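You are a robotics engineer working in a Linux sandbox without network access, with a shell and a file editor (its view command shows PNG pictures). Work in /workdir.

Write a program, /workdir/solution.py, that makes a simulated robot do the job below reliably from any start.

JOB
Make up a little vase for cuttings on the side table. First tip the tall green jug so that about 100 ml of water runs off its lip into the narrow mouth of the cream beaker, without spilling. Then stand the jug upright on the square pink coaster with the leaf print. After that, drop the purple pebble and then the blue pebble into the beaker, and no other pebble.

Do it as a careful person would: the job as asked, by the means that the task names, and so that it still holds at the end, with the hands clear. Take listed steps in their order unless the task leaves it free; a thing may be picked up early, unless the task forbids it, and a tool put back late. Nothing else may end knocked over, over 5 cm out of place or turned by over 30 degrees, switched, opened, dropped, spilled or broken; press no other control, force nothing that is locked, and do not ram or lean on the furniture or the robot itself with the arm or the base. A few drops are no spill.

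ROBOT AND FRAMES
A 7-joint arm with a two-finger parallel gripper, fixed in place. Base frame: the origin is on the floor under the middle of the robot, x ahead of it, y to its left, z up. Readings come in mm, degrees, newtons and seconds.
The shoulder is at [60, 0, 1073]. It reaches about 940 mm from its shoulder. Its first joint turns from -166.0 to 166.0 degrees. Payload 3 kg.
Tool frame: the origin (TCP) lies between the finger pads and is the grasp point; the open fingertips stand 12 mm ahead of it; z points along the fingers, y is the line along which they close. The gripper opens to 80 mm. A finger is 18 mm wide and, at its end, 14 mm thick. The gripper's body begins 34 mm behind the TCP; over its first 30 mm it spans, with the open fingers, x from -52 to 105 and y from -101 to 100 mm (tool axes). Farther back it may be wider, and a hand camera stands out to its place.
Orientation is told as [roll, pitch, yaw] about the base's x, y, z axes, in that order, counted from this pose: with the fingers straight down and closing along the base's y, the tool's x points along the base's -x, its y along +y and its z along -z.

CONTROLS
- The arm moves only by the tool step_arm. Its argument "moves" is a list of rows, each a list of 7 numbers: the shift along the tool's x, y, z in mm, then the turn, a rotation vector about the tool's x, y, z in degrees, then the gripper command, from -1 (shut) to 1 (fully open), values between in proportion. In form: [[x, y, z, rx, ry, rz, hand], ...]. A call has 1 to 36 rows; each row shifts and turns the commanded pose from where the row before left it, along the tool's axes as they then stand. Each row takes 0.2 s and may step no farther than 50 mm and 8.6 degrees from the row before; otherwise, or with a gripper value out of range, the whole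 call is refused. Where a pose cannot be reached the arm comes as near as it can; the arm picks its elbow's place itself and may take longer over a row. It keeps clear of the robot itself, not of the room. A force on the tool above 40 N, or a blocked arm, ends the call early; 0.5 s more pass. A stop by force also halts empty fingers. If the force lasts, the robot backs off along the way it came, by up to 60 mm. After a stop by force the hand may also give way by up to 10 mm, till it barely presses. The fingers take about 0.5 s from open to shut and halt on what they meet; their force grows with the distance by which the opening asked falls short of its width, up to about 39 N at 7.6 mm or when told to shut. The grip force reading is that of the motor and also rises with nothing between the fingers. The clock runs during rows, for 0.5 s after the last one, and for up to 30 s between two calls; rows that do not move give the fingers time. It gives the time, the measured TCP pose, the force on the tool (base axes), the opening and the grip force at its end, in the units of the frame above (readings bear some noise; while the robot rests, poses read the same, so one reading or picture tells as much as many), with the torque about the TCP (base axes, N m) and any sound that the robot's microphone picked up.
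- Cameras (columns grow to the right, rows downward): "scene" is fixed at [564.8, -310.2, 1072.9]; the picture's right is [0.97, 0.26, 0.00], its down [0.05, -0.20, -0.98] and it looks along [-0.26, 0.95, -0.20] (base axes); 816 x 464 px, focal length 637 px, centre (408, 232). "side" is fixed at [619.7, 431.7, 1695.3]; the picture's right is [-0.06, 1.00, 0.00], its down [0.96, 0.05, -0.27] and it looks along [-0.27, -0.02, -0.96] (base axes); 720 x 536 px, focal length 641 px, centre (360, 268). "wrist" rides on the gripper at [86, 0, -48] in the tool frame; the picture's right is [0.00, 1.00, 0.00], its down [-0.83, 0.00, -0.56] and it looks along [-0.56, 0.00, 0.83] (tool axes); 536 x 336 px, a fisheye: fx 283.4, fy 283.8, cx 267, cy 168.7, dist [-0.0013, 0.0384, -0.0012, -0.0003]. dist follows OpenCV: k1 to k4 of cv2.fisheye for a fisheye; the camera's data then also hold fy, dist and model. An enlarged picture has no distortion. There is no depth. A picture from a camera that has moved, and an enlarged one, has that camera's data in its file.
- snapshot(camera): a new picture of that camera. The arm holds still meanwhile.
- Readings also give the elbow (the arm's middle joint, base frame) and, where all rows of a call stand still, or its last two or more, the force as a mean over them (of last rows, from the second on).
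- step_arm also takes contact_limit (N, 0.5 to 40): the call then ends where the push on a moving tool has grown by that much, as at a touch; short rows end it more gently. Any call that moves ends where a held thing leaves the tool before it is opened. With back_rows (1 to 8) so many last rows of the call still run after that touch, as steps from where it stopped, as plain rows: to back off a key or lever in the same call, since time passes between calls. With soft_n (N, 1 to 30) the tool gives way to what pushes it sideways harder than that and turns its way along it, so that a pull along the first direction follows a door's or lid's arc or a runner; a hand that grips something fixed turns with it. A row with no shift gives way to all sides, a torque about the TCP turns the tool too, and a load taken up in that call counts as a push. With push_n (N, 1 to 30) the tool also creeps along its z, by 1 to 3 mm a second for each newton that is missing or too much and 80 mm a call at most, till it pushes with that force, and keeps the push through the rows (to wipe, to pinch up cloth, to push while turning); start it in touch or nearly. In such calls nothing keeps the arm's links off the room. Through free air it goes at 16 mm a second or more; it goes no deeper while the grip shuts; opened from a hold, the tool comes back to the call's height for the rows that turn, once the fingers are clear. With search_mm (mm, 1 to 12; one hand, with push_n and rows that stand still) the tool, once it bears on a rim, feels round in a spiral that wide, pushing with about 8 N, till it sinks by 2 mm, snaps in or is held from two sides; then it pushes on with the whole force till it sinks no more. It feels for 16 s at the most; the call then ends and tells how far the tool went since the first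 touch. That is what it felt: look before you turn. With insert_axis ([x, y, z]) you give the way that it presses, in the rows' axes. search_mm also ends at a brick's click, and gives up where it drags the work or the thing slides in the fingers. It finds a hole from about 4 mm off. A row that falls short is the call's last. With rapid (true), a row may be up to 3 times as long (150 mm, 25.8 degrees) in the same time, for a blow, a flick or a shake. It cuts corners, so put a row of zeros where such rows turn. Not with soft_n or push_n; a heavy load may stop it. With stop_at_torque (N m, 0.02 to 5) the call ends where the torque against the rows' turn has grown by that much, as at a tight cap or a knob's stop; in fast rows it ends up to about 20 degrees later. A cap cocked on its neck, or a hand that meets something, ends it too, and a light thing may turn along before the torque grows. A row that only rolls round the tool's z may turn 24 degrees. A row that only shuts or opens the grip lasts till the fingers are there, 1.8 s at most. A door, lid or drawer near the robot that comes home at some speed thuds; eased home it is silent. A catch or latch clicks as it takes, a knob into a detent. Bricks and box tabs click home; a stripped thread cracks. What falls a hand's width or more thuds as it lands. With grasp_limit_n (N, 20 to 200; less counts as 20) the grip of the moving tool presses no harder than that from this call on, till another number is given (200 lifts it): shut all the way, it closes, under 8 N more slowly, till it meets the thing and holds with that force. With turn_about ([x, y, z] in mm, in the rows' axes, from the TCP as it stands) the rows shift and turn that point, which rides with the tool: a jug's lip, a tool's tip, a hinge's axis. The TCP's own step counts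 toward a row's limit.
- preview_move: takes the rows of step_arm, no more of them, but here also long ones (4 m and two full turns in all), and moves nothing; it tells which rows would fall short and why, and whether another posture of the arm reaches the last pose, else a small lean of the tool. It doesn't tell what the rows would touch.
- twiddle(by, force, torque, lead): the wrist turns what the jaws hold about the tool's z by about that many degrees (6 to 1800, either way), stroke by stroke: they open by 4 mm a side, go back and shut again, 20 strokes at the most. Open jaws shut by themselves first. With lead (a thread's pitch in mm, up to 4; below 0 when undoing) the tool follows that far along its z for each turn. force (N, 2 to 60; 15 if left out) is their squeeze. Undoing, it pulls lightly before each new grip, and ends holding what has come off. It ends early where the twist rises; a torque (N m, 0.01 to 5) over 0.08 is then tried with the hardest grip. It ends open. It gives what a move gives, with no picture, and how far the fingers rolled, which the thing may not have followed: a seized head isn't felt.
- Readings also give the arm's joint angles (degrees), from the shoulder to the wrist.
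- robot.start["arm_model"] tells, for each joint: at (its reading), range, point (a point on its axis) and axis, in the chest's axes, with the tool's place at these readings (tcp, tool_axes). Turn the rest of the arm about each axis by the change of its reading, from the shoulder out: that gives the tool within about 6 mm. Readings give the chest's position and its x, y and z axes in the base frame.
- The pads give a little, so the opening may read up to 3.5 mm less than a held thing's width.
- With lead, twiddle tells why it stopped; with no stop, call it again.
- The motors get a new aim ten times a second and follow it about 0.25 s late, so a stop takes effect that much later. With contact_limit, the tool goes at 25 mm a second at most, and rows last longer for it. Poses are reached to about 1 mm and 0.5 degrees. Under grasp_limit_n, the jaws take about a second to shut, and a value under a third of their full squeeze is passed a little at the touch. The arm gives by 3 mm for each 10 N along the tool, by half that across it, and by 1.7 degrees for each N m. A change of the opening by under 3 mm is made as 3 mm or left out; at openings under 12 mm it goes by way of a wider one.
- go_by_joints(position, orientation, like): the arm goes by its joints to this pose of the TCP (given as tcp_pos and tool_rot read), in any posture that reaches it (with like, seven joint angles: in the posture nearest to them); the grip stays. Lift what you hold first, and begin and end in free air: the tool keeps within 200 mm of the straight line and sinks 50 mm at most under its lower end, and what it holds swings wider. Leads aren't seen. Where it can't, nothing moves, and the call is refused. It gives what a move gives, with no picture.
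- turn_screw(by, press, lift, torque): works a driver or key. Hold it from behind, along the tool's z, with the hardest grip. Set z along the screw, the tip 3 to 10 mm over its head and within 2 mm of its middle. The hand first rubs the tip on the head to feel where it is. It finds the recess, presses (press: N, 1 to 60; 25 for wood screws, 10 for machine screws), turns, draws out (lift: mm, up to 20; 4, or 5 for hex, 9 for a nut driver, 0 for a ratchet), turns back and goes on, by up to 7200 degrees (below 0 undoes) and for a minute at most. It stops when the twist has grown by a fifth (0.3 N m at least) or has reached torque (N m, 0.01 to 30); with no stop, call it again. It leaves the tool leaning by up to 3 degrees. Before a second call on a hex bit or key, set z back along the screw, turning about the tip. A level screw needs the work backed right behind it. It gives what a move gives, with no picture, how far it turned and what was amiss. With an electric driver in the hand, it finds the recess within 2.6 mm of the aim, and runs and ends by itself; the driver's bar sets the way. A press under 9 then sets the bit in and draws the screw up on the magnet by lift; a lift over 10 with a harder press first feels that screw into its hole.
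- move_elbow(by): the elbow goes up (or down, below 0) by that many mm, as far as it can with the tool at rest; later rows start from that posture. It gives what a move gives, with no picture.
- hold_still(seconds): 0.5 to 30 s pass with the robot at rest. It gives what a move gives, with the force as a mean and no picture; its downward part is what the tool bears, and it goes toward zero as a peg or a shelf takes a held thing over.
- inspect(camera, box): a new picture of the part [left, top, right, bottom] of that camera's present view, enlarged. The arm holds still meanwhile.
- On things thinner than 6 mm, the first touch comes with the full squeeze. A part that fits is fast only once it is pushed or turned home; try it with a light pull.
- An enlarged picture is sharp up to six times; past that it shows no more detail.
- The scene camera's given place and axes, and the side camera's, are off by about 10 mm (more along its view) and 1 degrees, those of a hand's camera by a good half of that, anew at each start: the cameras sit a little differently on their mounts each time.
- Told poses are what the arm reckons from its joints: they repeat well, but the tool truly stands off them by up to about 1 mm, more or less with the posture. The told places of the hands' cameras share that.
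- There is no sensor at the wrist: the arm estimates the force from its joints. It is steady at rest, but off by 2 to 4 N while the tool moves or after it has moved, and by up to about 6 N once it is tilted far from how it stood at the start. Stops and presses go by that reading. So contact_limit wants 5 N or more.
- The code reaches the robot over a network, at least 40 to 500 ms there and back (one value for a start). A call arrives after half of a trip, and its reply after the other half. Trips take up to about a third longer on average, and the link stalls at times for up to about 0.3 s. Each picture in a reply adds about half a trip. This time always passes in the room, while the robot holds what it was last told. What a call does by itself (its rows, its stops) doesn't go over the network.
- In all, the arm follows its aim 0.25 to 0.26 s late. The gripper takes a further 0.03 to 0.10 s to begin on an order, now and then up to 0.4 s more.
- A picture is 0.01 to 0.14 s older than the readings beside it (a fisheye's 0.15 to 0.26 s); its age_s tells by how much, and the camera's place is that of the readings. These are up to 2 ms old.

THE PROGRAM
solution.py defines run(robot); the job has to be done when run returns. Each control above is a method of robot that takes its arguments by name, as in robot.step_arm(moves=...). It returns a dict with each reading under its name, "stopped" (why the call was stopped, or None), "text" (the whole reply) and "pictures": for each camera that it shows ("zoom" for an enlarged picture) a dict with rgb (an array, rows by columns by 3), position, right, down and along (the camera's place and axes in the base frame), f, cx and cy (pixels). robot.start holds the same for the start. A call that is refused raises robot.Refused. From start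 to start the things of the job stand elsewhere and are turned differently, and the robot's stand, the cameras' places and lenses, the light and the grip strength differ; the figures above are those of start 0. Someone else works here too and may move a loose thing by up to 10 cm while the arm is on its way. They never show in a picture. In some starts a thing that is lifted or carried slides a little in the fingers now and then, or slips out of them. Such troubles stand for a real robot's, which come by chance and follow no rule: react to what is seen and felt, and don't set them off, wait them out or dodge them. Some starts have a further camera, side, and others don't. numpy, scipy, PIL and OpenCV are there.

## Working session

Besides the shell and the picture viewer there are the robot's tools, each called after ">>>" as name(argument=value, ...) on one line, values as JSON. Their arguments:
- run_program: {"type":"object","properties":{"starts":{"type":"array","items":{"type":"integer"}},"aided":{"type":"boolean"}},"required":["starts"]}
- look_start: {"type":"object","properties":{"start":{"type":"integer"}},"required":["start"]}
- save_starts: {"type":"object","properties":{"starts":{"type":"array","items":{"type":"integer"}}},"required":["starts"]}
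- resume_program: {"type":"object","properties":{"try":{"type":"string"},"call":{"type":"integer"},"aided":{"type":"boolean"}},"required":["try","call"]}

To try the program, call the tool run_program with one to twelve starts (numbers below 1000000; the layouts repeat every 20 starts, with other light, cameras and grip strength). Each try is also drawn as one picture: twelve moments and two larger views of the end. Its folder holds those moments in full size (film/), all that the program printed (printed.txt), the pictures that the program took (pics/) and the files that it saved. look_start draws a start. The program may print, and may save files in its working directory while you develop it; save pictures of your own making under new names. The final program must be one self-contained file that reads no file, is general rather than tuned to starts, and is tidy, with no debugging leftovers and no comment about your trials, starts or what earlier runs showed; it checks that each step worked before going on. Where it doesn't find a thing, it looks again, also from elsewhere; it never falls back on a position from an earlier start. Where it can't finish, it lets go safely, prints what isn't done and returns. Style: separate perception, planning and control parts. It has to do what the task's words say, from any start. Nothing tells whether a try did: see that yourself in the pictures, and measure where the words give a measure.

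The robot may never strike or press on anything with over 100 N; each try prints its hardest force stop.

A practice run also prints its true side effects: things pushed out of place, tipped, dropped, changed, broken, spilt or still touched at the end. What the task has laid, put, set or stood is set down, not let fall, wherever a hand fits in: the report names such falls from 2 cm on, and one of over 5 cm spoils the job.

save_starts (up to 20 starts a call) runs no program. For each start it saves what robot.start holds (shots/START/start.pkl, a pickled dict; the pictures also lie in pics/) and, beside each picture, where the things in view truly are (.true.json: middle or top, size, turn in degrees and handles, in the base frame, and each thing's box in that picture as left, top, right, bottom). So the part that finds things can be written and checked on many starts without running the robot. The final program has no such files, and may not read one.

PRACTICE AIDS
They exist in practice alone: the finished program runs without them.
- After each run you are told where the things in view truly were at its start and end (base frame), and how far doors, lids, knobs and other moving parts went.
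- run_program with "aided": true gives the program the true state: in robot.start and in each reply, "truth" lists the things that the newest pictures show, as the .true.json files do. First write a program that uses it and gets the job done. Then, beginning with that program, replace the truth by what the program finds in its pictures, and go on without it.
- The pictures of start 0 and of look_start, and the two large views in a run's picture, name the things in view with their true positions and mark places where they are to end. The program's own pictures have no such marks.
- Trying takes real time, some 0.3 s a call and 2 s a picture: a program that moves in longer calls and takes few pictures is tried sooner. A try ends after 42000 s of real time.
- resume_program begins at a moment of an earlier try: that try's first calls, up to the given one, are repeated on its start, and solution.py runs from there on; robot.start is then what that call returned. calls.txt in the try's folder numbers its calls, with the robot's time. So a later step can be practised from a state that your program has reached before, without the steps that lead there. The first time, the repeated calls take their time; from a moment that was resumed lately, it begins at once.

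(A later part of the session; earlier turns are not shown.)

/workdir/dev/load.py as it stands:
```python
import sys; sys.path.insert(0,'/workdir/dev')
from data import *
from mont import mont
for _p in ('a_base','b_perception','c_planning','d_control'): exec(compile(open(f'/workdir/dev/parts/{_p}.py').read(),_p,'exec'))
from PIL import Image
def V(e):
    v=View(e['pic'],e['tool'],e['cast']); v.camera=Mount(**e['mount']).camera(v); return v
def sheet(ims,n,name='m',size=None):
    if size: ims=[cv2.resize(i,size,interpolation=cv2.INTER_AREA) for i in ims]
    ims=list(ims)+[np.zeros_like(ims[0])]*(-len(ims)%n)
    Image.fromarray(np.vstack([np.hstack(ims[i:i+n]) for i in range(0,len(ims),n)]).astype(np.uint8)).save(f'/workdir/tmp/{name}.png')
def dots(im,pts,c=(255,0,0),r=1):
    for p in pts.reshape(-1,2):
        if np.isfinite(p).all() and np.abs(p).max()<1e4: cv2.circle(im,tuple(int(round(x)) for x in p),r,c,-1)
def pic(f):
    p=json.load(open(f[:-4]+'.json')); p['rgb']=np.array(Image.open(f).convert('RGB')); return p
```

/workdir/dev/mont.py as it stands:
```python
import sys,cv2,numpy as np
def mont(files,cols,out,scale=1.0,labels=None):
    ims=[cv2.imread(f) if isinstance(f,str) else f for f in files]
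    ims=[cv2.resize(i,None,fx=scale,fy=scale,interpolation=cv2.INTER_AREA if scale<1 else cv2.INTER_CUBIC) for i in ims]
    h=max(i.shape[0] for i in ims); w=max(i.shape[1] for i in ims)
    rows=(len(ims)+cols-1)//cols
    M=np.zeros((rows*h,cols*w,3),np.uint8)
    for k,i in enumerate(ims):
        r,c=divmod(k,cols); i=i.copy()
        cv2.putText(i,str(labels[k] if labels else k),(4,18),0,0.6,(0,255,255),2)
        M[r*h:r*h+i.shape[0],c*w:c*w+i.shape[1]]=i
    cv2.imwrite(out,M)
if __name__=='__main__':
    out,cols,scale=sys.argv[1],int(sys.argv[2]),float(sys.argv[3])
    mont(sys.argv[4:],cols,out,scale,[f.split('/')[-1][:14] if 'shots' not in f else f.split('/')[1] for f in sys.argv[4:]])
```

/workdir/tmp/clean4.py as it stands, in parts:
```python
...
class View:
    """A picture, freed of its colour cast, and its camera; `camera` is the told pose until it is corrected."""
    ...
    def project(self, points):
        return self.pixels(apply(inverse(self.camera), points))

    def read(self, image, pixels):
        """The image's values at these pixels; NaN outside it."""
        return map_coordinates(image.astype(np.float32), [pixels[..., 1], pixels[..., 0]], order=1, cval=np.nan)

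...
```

View /workdir/tmp/m.png

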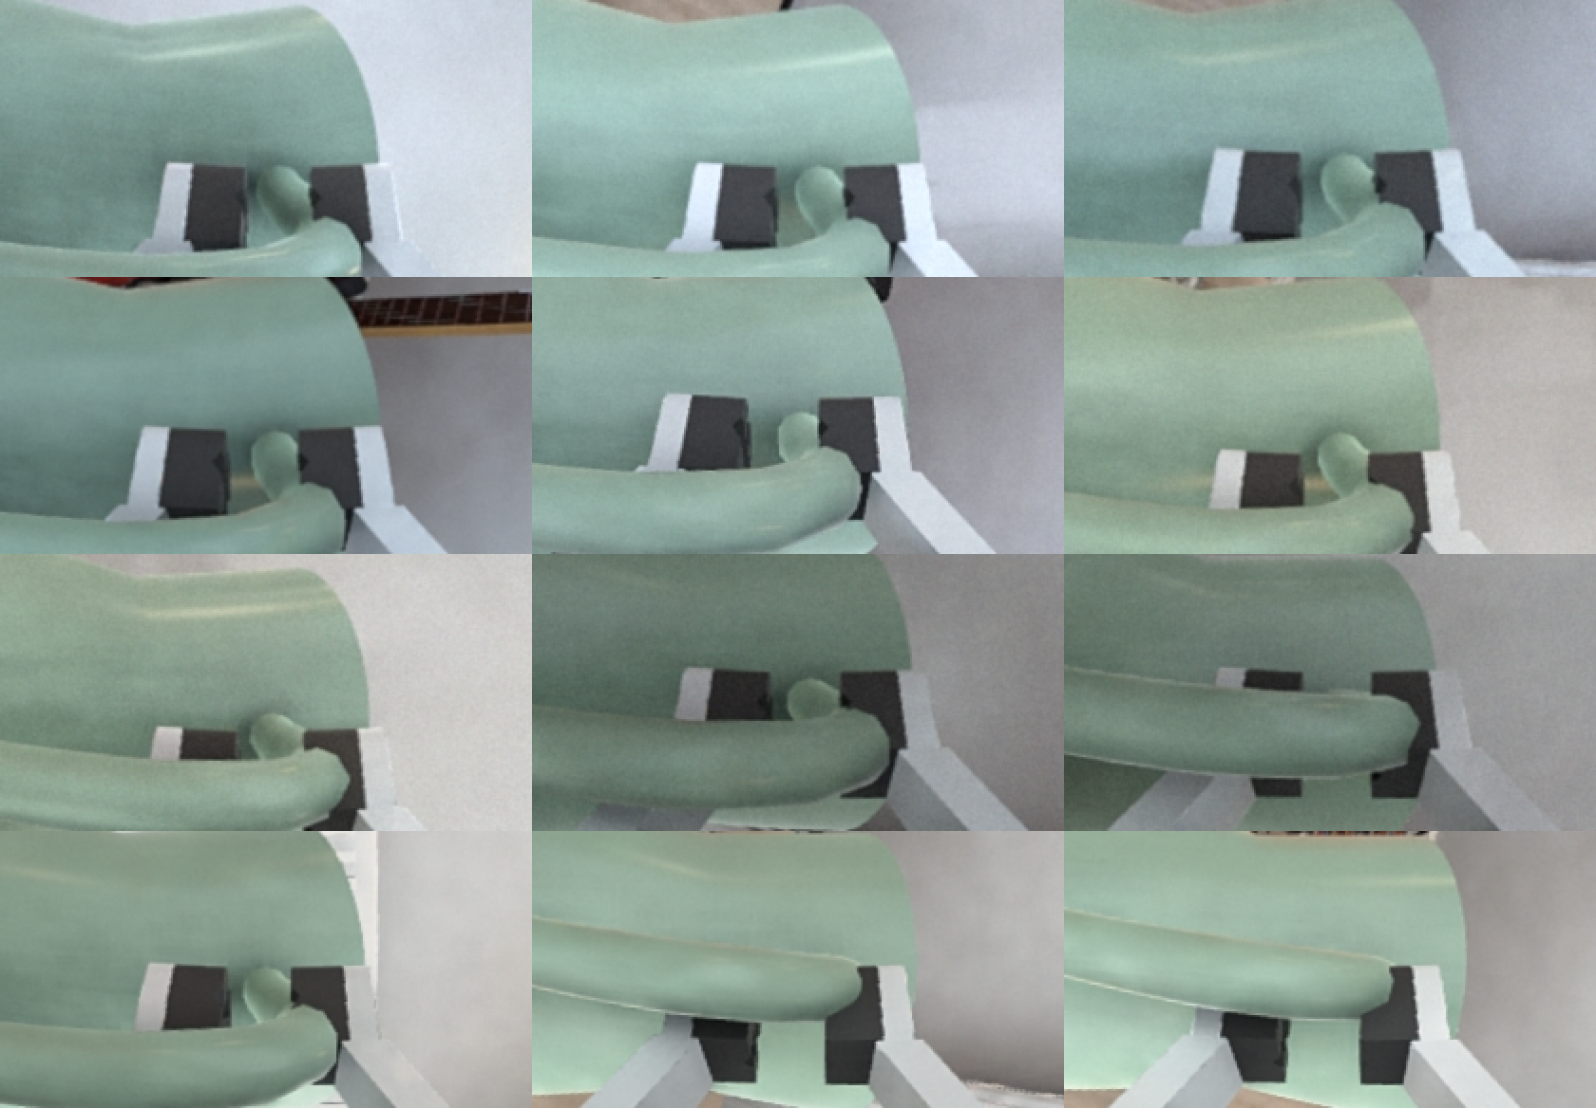

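```bash
cd /workdir; python3 - <<'EOF'
exec(open('dev/load.py').read())
fs=sorted(glob.glob('runs/156_start717/pics/*.png')); z=[i for i,f in enumerate(fs) if 'zoom' in f]
print([fs[i][-12:-9] for i in z])
ims=[]
for i in z[1:7]:
    v=View(pic(fs[i-1])); c=v.project(np.array([382,545,720.])).astype(int)
    im=np.pad(v.rgb,((100,100),(100,100),(0,0)))[c[1]+10:c[1]+190,c[0]+10:c[0]+190]
    ims+=[im,pic(fs[i])['rgb']]
sheet(ims,4,size=(380,380))
EOF
```

```text
['032', '070', '091', '112', '164', '190', '195']
```

View /workdir/tmp/m.png

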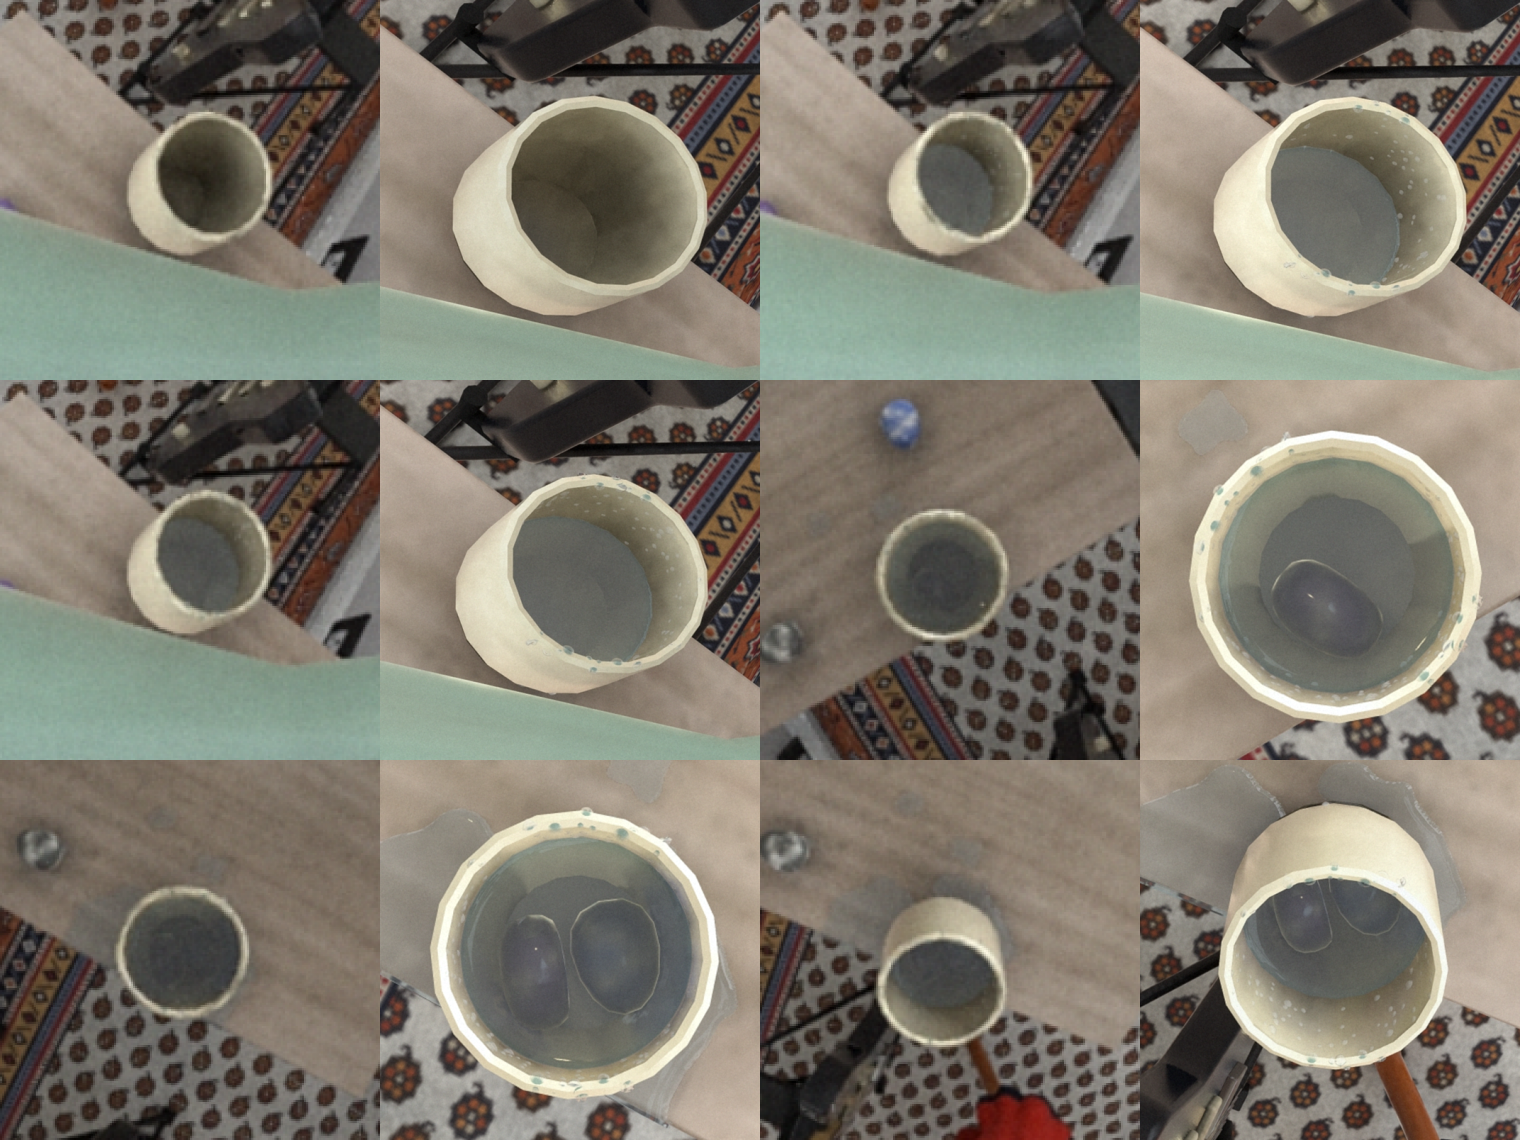

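```bash
cd /workdir; md5sum solution.py tmp/clean4.py; wc -l dev/parts/*.py; cat tmp/h3.py
```

```text
4baf8cb55bd29ed0b97297555ba90307  solution.py
4baf8cb55bd29ed0b97297555ba90307  tmp/clean4.py
  142 dev/parts/a_base.py
  495 dev/parts/b_perception.py
  415 dev/parts/c_planning.py
  116 dev/parts/d_control.py
  546 dev/parts/e_job.py
   45 dev/parts/z_dev.py
 1759 total
exec(open('dev/load.py').read())
S={int(d.split('start')[1]):v for f in ('ha','hb') for d,v in pickle.load(open(f'tmp/{f}.pkl','rb')).items()}
def mk(e):
    v=View(dict(rgb=e[1],right=[1,0,0],down=[0,1,0],along=[0,0,1],position=[0,0,0],f=1,cx=0,cy=0)); vars(v).update(e[2]); return v
def over(v,held):
    j=v.tool@held; p=JUG.outline(apply(inverse(j),place(v.camera)))[0]
    im=cv2.resize(v.rgb[130:,:400],None,fx=2,fy=2); dots(im,(v.project(apply(j,p))-[0,130])*2+.5,r=2); return im
def bare_tip(view, opening):
    points = np.array([[[9, -opening / 2 - out, z] for out in range(4, 11)] for z in np.arange(20, -20, -0.1)])
    bare = view.at(JUG.mask(view), apply(view.tool, points)).mean(axis=1) < 0.5
    return 0.1 * np.r_[bare[bare.argmax():], False].argmin(), 20-0.1*bare.argmax()
```

```bash
cd /workdir; sed -n 1,420p dev/parts/e_job.py
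```

```text
# ---------------------------------------------------------------------------------------------
# The job
# ---------------------------------------------------------------------------------------------

FIRST_PORTION_ML, ENOUGH_ML, TOO_MUCH_ML, LOST_ML, FULL_JUG_ML = 72.0, 90.0, 120.0, 12.0, 380.0
TRAVEL_HEIGHT = 290.0


class Job:
    def __init__(self, robot):
        self.arm, self.planner = Arm(robot), Planner(robot.start)
        self.eyes = Eyes(self.arm)
        self.things, self.sightings = {}, []
        self.table = self.table_middle = self.flow = None
        self.held = None  # the jug's pose in the tool's frame while it is held
        self.pinch = self.pinch_opening = None  # where on the jug the fingers closed, and how far
        self.regrips_left = 3
        self.poured = 0.0  # the ml that were gauged in the beaker
        self.dropped, self.sunk = 0, []  # how many pebbles have gone into the beaker, and those seen there
        self.sideways = False  # whether the arm is in its posture for the handle

    # Getting about and looking

    def posts(self, *left_out):
        """The obstacles on the table."""
        return [post for shape, thing in self.things.items() if shape not in left_out
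                for post in posts_round(shape, thing)]

    def raised(self, tool, extra=0.0):
        return shifted(tool, UP * max(0.0, self.table + TRAVEL_HEIGHT + extra - place(tool)[2]))

    def travel(self, tool, sideways=False):
        """Brings the empty hand to a pose by way of the free air above the things, changing posture if need be."""
        arm, end = self.arm, self.raised(tool)
        if not (sideways or self.sideways):
            with suppress(FellShort):
                arm.move(self.raised(arm.tool), *self.planner.route(arm.tool, end), tool)
                return
        self.change_posture(end, sideways)
        arm.move(end, tool)

    def change_posture(self, tool, sideways):
        """Swings the arm by its joints, high above the things, into its posture for a pose."""
        for extra, reach in ((90, 560), (130, 500), (70, 530), (160, 450)):
            spot = np.r_[self.planner.within_reach(place(tool), reach)[:2], self.table]
            end = self.raised(tool if sideways else hand_down(spot, yaw_of(tool)), extra)
            with suppress(FellShort):
                self.arm.move(self.raised(self.arm.tool, extra))
            with suppress(FellShort):
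                self.arm.swing(end, self.planner.posture(end, sideways)[0])
                self.sideways = sideways
                return
        raise FellShort("the arm found no way into another posture")

    def look_down(self, spot, height, twist=None, **options):
        if twist is None:
            twist = 0.0 if self.sideways else self.planner.twist(self.arm.tool)
        self.travel(self.planner.viewpoint(np.r_[spot[:2], self.table], height, twist, **options))
        return self.eyes.look()

    def middle(self):
        return np.mean([place(thing) for thing in self.things.values()], axis=0)

    def find(self, shape, height=380.0, rises=(0.0,)):
        """Looks for a thing where it was last seen, then over the whole table from several sides."""
        near = np.r_[(place(self.things[shape]) if shape in self.things else self.middle())[:2], self.table]
        for spot, eye, twist, reach in ((near, height, None, 150), (near, 470, 110, 250), (self.middle(), 520, 0, 360),
                                        (self.middle(), 520, -120, 360)):
            view = self.look_down(spot, eye, twist)
            thing = locate(view, shape, np.r_[spot[:2], self.table], reach, rises)
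            if thing is not None:
                self.things[shape] = thing
                if gap(place(thing), spot) < 50 and eye == height or shape is not JUG:
                    return view
                view = self.look_down(place(thing), height)
                thing = locate(view, shape, place(thing), 40, rises)
                if thing is not None:
                    self.things[shape] = thing
                    return view
        raise Trouble(f"the {shape.name} is not to be seen")

    def update(self, view, shapes, reach=130):
        """Notes where these things are now, as far as the view shows them."""
        for shape in shapes:
            near, within = (place(self.things[shape]), reach) if shape in self.things else (self.middle(), 320)
            thing = locate(view, shape, np.r_[near[:2], self.table], within)
            if thing is not None:
                self.things[shape] = thing

    # Survey

    def lookouts(self):
        """Spots over which to look for the jug: where the scene camera shows it, then round the robot's front."""
        for picture in (View(self.arm.readings["pictures"]["scene"]), None):
            spot = spot_jug(picture or self.eyes.scene())
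            if spot is not None and gap(spot, self.planner.shoulder) < 1000:
                yield spot
        yield from self.planner.shoulder * [1, 1, 0] + heading(np.arange(75.0, -46.0, -30.0)) * 500

    def first_sight(self):
        """Finds the jug while the table's height is unknown; the hand stays above the shoulder until it has."""
        for spot in self.lookouts():
            self.table = max(spot[2], self.planner.shoulder[2] - 380)
            self.planner.bound([spot], 200)
            jug = None
            with suppress(Trouble):
                self.arm.move(self.raised(self.arm.tool, 190))
                jug = locate(self.look_down(spot, 540), JUG, np.r_[spot[:2], self.table], 320, range(-200, 121, 10))
            if jug is not None:
                self.things[JUG], self.table = jug, place(jug)[2]
                self.planner.bound([place(jug)], 200)
                return
        raise Trouble("the green jug is not to be seen")

    def sight(self, view):
        """Adds what a view shows of the jug, the beaker and the coaster to the sightings."""
        for shape in (JUG, BEAKER, COASTER):
            if shape in self.things:
                thing = locate(view, shape, place(self.things[shape]), 40, (-24, -12, 0, 12, 24))
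            else:
                thing = locate(view, shape, place(self.things[JUG]), 380)
            if thing is not None:
                self.things.setdefault(shape, thing)
                self.sightings.append((view, shape, thing, shape))

    def recalibrate(self):
        """Fits the camera's mount to all sightings; gives the poses by key and whether the sightings agree."""
        self.eyes.mount, things, shares = calibrate(self.sightings)
        self.table = place(things[JUG])[2]
        for thing in self.things.values():
            thing[2, 3] = self.table
        return things, np.mean(shares) > 0.7 and np.min(shares) > 0.3

    def survey(self):
        """Finds the things and the table's height, calibrates the hand's camera and gauges the jug's water."""
        self.first_sight()
        for _ in range(3):
            view = self.find(JUG, 540, range(-90, 91, 10))
            self.things = {JUG: refine(view, JUG, self.things[JUG], rise=20.0)[0]}
            self.table, self.sightings = place(self.things[JUG])[2], []
            self.eyes.cast = self.eyes.cast + table_cast(view, place(self.things[JUG]))
            self.sight(view)
            if COASTER in self.things:
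                self.planner.bound([place(self.things[COASTER])], 60)
            overviews = []
            for twist, slant in ((-120, 0), (-45, 220), (25, 0), (110, 0)):
                overviews.append(self.look_down(self.middle(), 460, twist, slant=slant))
                self.sight(overviews[-1])
            self.sight(self.look_down(place(self.things[JUG]), 390))
            things, agreed = self.recalibrate()
            if agreed and len(things) == 3:
                break
        else:
            raise Trouble("the jug, the beaker and the coaster are not all to be seen")
        self.things = things
        self.planner.bound([place(thing) for thing in things.values()], 60)
        for view in overviews:
            view.camera = self.eyes.mount.camera(view)
            self.update(view, [shape for shape in PEBBLES if shape not in self.things])
        self.table_middle = self.middle()
        self.flow = Flow(self.gauge_jug())

    def gauge_jug(self):
        """The ml in the jug; a high guess, which makes the first portions small, if they cannot be seen."""
        jug, twist = self.things[JUG], self.planner.twist(self.arm.tool)
        for turn in (twist, twist - 80, twist - 160):
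            view = self.look_down(place(jug), 390, turn, slant=90, backs=(0,))
            far_wall = place(jug) + unit((place(jug) - place(view.camera)) * [1, 1, 0]) * 50 + UP * 15
            ml = jug_fill(self.eyes.zoom(view, far_wall, 55), jug)
            if ml is not None:
                return ml
        return FULL_JUG_ML

    # The jug

    def jug_in_place(self, sightings=None):
        """Checks in a new picture that the standing jug is where it was, less strictly along the line of sight."""
        view, jug = self.eyes.look(), self.things[JUG]
        seen, share = refine(view, JUG, jug, rise=2.0, reaches=(10, 6, 3, 3))
        shift, sight = place(seen) - place(jug), unit(place(jug) + UP * JUG_HEIGHT * 0.7 - place(view.camera))
        if share < 0.4 or np.linalg.norm(shift - 0.55 * sight * (shift @ sight)) > 8:
            raise Trouble("the jug is not where it was")
        if sightings is not None:
            sightings.append((view, seen))

    def turn_jug(self, turn):
        """Spreads the fingers in the jug's mouth and turns it where it stands."""
        arm, foot = self.arm, place(self.things[JUG])
        first = self.planner.outward(foot) + EASY_YAW - turn / 2
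        arm.set_opening(MOUTH_OPENING)
        try:
            self.travel(hand_down(foot + UP * (JUG_HEIGHT + 50), first))
            self.jug_in_place()
            arm.move(hand_down(foot + UP * (JUG_HEIGHT + 18), first), speed=80)
            self.jug_in_place()
            arm.move(hand_down(foot + UP * (JUG_HEIGHT - 8), first), speed=60)
            arm.grip(FULL_OPENING, 5)
            if not 58 < arm.opening < 76:
                raise Trouble("the fingers missed the jug's mouth")
            arm.move(*(hand_down(place(arm.tool), first + turn * part) for part in (0.5, 1.0)), turn_rate=35)
        finally:
            arm.grip(MOUTH_OPENING)
            arm.move(self.raised(arm.tool), speed=120)

    def grip_handle(self, view):
        """Closes in on the handle step by step, and pinches it; `view` shows the jug from above."""
        arm, seen = self.arm, [(view, self.things[JUG])]
        grip = self.things[JUG] @ handle_grip()
        arm.set_opening(HANDLE_OPENING)
        self.travel(shifted(backed(grip, 75), UP * 15), sideways=True)
        self.jug_in_place(seen)
        for back in (48, 24):
            arm.move(backed(grip, back), speed=70)
            self.jug_in_place(seen)
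        if abs(place(self.things[JUG])[2] - self.table) < 2.5:
            key = len(self.sightings)
            self.sightings += [(view, JUG, jug, key) for view, jug in seen]
            self.things[JUG] = self.recalibrate()[0][key]
        arm.move(self.things[JUG] @ handle_grip(), speed=50, exact=True)
        self.jug_in_place()
        self.held = inverse(arm.tool) @ self.things[JUG]
        arm.grip(0, 6)
        self.check_hold()
        self.pinch, self.pinch_opening = place(inverse(self.held)), arm.opening

    def check_hold(self):
        """Checks that the jug is in the hand and notes how it sits there; gives the view."""
        view = self.eyes.look()
        held, share = held_jug(view, self.held)
        if not 8 < self.arm.opening < 19 or share < 0.4:
            raise Trouble("the jug is not safely in the hand")
        self.held = held
        return view

    def slide(self):
        """How far the fingers have slid, since they closed, along the handle's arm and off it toward their tips."""
        shift = place(inverse(self.held)) - self.pinch
        return shift @ HANDLE_ARM, shift @ LEFT

    def hold_is_poor(self):
        """Whether the handle has slid so far, or prises the fingers so far apart, that it should be taken anew."""
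        along, off = self.slide()
        sound = along < 5.0 and -5.0 < off < 2.2 and self.arm.opening < self.pinch_opening + 1.8
        return self.regrips_left > 0 and not sound

    def carry(self, *jugs, speed=60.0, turn_rate=13.0, pivot=TOE):
        """Brings the held jug gently through these poses."""
        for jug in jugs:
            self.arm.move(jug @ inverse(self.held), speed=speed, turn_rate=turn_rate,
                          pivot=apply(self.held, pivot), ramp=3)

    def let_go(self):
        self.arm.grip(HANDLE_OPENING)
        self.held, tool = None, self.arm.tool
        self.arm.move(backed(tool, 30), shifted(backed(tool, 75), UP * 15), speed=80)

    def take_jug(self, rises=(0.0,)):
        """Turns the jug's handle within reach if need be, takes it and lifts the jug."""
        for _ in range(6):
            view = self.find(JUG, 400, rises)
            self.update(view, (BEAKER,))
            turn = self.planner.jug_turn(self.things[JUG], self.things[BEAKER], self.posts(JUG))
            try:
                if turn:
                    self.turn_jug(turn)
                    continue
                self.grip_handle(view)
                on_toe, *lifted = map(self.planner.clear_of_wall, lift_off(self.things[JUG]))
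                self.carry(on_toe)
                self.check_hold()
            except Trouble as trouble:
                print(f"Trouble with the jug: {trouble}.")
                if self.held is not None and self.arm.opening > 8:
                    self.carry(self.things[JUG])
                if self.sideways:
                    self.let_go()
                continue
            self.carry(*lifted)
            self.check_hold()
            return
        raise Trouble("the jug could not be taken")

    def carry_tilt(self):
        return min(74.0, self.flow.onset() - 7)

    def peek(self, shape, ahead, aside, toward=None):
        """Looks past the carried jug for a thing, from farther off if it is not there; gives the view."""
        spot, tilt = place(self.things[shape]), self.carry_tilt()
        if toward is None:
            toward = self.planner.peek_bearing(spot, self.held, ahead, aside, tilt)
        for forward, right in ((0, 0), (-70, 90), (-70, -40), (-150, 60), (0, 160)):
            jug = self.planner.clear_of_wall(peeking(spot, toward, ahead + forward, aside + right, tilt))
            if self.planner.room(jug @ inverse(self.held), self.table, [], jug=jug) < -5:
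                continue
            self.carry(jug)
            view = self.check_hold()
            thing = locate(view, shape, spot, 150)
            if thing is not None:
                self.things[shape] = thing
                return view
        raise Trouble(f"the {shape.name} is not to be seen")

    def gauge_beaker(self):
        """Looks into the beaker past the jug; gives the ml in it and the bearing for pouring."""
        for _ in range(4):
            before = self.things[BEAKER]
            toward = self.planner.pour_bearing(before, self.held)
            view = self.peek(BEAKER, 45, 120, toward)
            beaker = self.things[BEAKER]
            if gap(place(beaker), place(before)) < 15:
                ml = beaker_fill(self.eyes.zoom(view, place(beaker) + UP * 70, 62), beaker)
                if ml is not None:
                    return ml, toward
        raise Trouble("the water in the beaker is not to be seen")

    def pour_portion(self, wanted, toward):
        """Tips the jug once over the beaker; gives the tilts that it went through, or None if the hold is poor."""
        beaker, first = self.things[BEAKER], self.flow.onset() - 2.5
        roll = np.clip(2.5 + 1.5 * self.slide()[1], -2, 7)
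        ready = pouring(beaker, toward, self.carry_tilt(), roll)
        above = shifted(ready, UP * 60)
        self.carry(above, pivot=LIP)
        self.check_hold()
        if self.hold_is_poor():
            return None
        try:
            for jug, speed, turn_rate in ((ready, 60, 13), (pouring(beaker, toward, first, roll), 30, 7)):
                self.carry(jug, speed=speed, turn_rate=turn_rate, pivot=LIP)
                self.check_hold()
                if self.hold_is_poor():
                    return None
            tilts = self.flow.portion(first, wanted)
            self.arm.follow([pouring(beaker, toward, tilt, roll) @ inverse(self.held) for tilt in tilts])
            self.check_hold()
            return np.r_[first, tilts] + tilt_of(self.arm.tool @ self.held) - tilts[-1]
        finally:
            self.carry(above, pivot=LIP)

    def regrip(self):
        """Stands the jug where it came from and takes its handle anew."""
        print("The jug has slid in the fingers; taking it anew.")
        self.regrips_left -= 1
        self.put_jug(place(self.things[JUG]))
        self.take_jug()

    def pour(self):
        """Pours in portions, and measures the beaker's water after each."""
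        ml, toward = self.gauge_beaker()
        for _ in range(9):
            if ml >= ENOUGH_ML:
                break
            wanted = (FIRST_PORTION_ML if ml < 10 else TARGET_ML) - ml
            tilts = None if self.hold_is_poor() else self.pour_portion(wanted, toward)
            if tilts is None:
                self.regrip()
            before, (ml, toward) = ml, self.gauge_beaker()
            if tilts is not None:
                self.flow.learn(tilts, ml - before)
        if ml < ENOUGH_ML:
            raise Trouble(f"only {ml:.0f} ml have run into the beaker")
        self.poured = ml
        print(f"The beaker holds about {ml:.0f} ml" + (", which is more than was asked." if ml > TOO_MUCH_ML else "."))

    def put_jug(self, spot):
        """Stands the carried jug on a spot, or near it if it swings in the fingers, and lets go of it."""
        wanted_later = [place(self.things[shape]) for shape in (PURPLE, BLUE, BEAKER) if shape in self.things]
        handle, _ = self.planner.best_handle(spot, self.posts(JUG), range(150, 245, 15), 190, wanted_later)
        poses = [self.planner.clear_of_wall(jug) for jug in set_down(spot, handle)]
        self.carry(poses[0])
        self.check_hold()
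        try:
            self.carry(*poses[1:4])
            self.check_hold()
            self.carry(*poses[4:], speed=30, turn_rate=8)
        except Trouble:
            self.touch_down()
        self.things[JUG] = standing(spot, handle)
        self.let_go()

    def touch_down(self):
        """Lowers the hand until the jug bears on what is below it."""
        height = place(self.arm.tool)[2] - self.table
        with suppress(Trouble):
            self.arm.move(shifted(self.arm.tool, UP * (120 - height)), contact_limit=8)

    def stand_jug(self):
        """Stands the jug on the coaster, and checks that it is upright and covers it."""
        for _ in range(3):
            if self.held is None:
                self.take_jug(rises=(0.0, COASTER_HEIGHT))
            self.peek(COASTER, -60, 200)
            coaster = place(self.things[COASTER])
            self.planner.bound([place(self.things[shape]) for shape in (JUG, BEAKER, COASTER)], 60)
            self.put_jug(coaster + UP * COASTER_HEIGHT)
            view = self.look_down(coaster, 520, 110, backs=(170, 230, 290))
            jug, share = refine(view, JUG, self.things[JUG], reaches=(10, 6, 3))
            uncovered = np.nansum(view.at(COASTER.mask(view), level_grid(coaster, 180)) > 0.9) * MAP_STEP ** 2
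            if share > 0.5 and gap(place(jug), coaster) < 15 and uncovered < 800:
                self.things[JUG] = jug
                return
            self.update(view, (COASTER,))
        raise Trouble("the jug does not stand on the coaster")

    # The pebbles

    def take_pebble(self, shape):
        """Picks a pebble up; gives the tool's pose at which it took it."""
        arm = self.arm
        arm.set_opening(PEBBLE_OPENING)
        view = self.find(shape)
        self.update(view, [other for other in self.things if other not in (shape, JUG, COASTER)])
        pebble = self.things[shape]
        grip = self.planner.pebble_grip(pebble, self.table_middle, self.posts(shape))
        self.travel(hovering(grip))
        try:
            shift = self.pebble_in_place(shape, self.eyes.look()) - place(pebble)
            self.things[shape], grip = shifted(pebble, shift), shifted(grip, shift)
            arm.move(backed(grip, 30), speed=90)
            self.pebble_in_place(shape, self.eyes.look())
            arm.move(grip, speed=25, exact=True, contact_limit=15)
```

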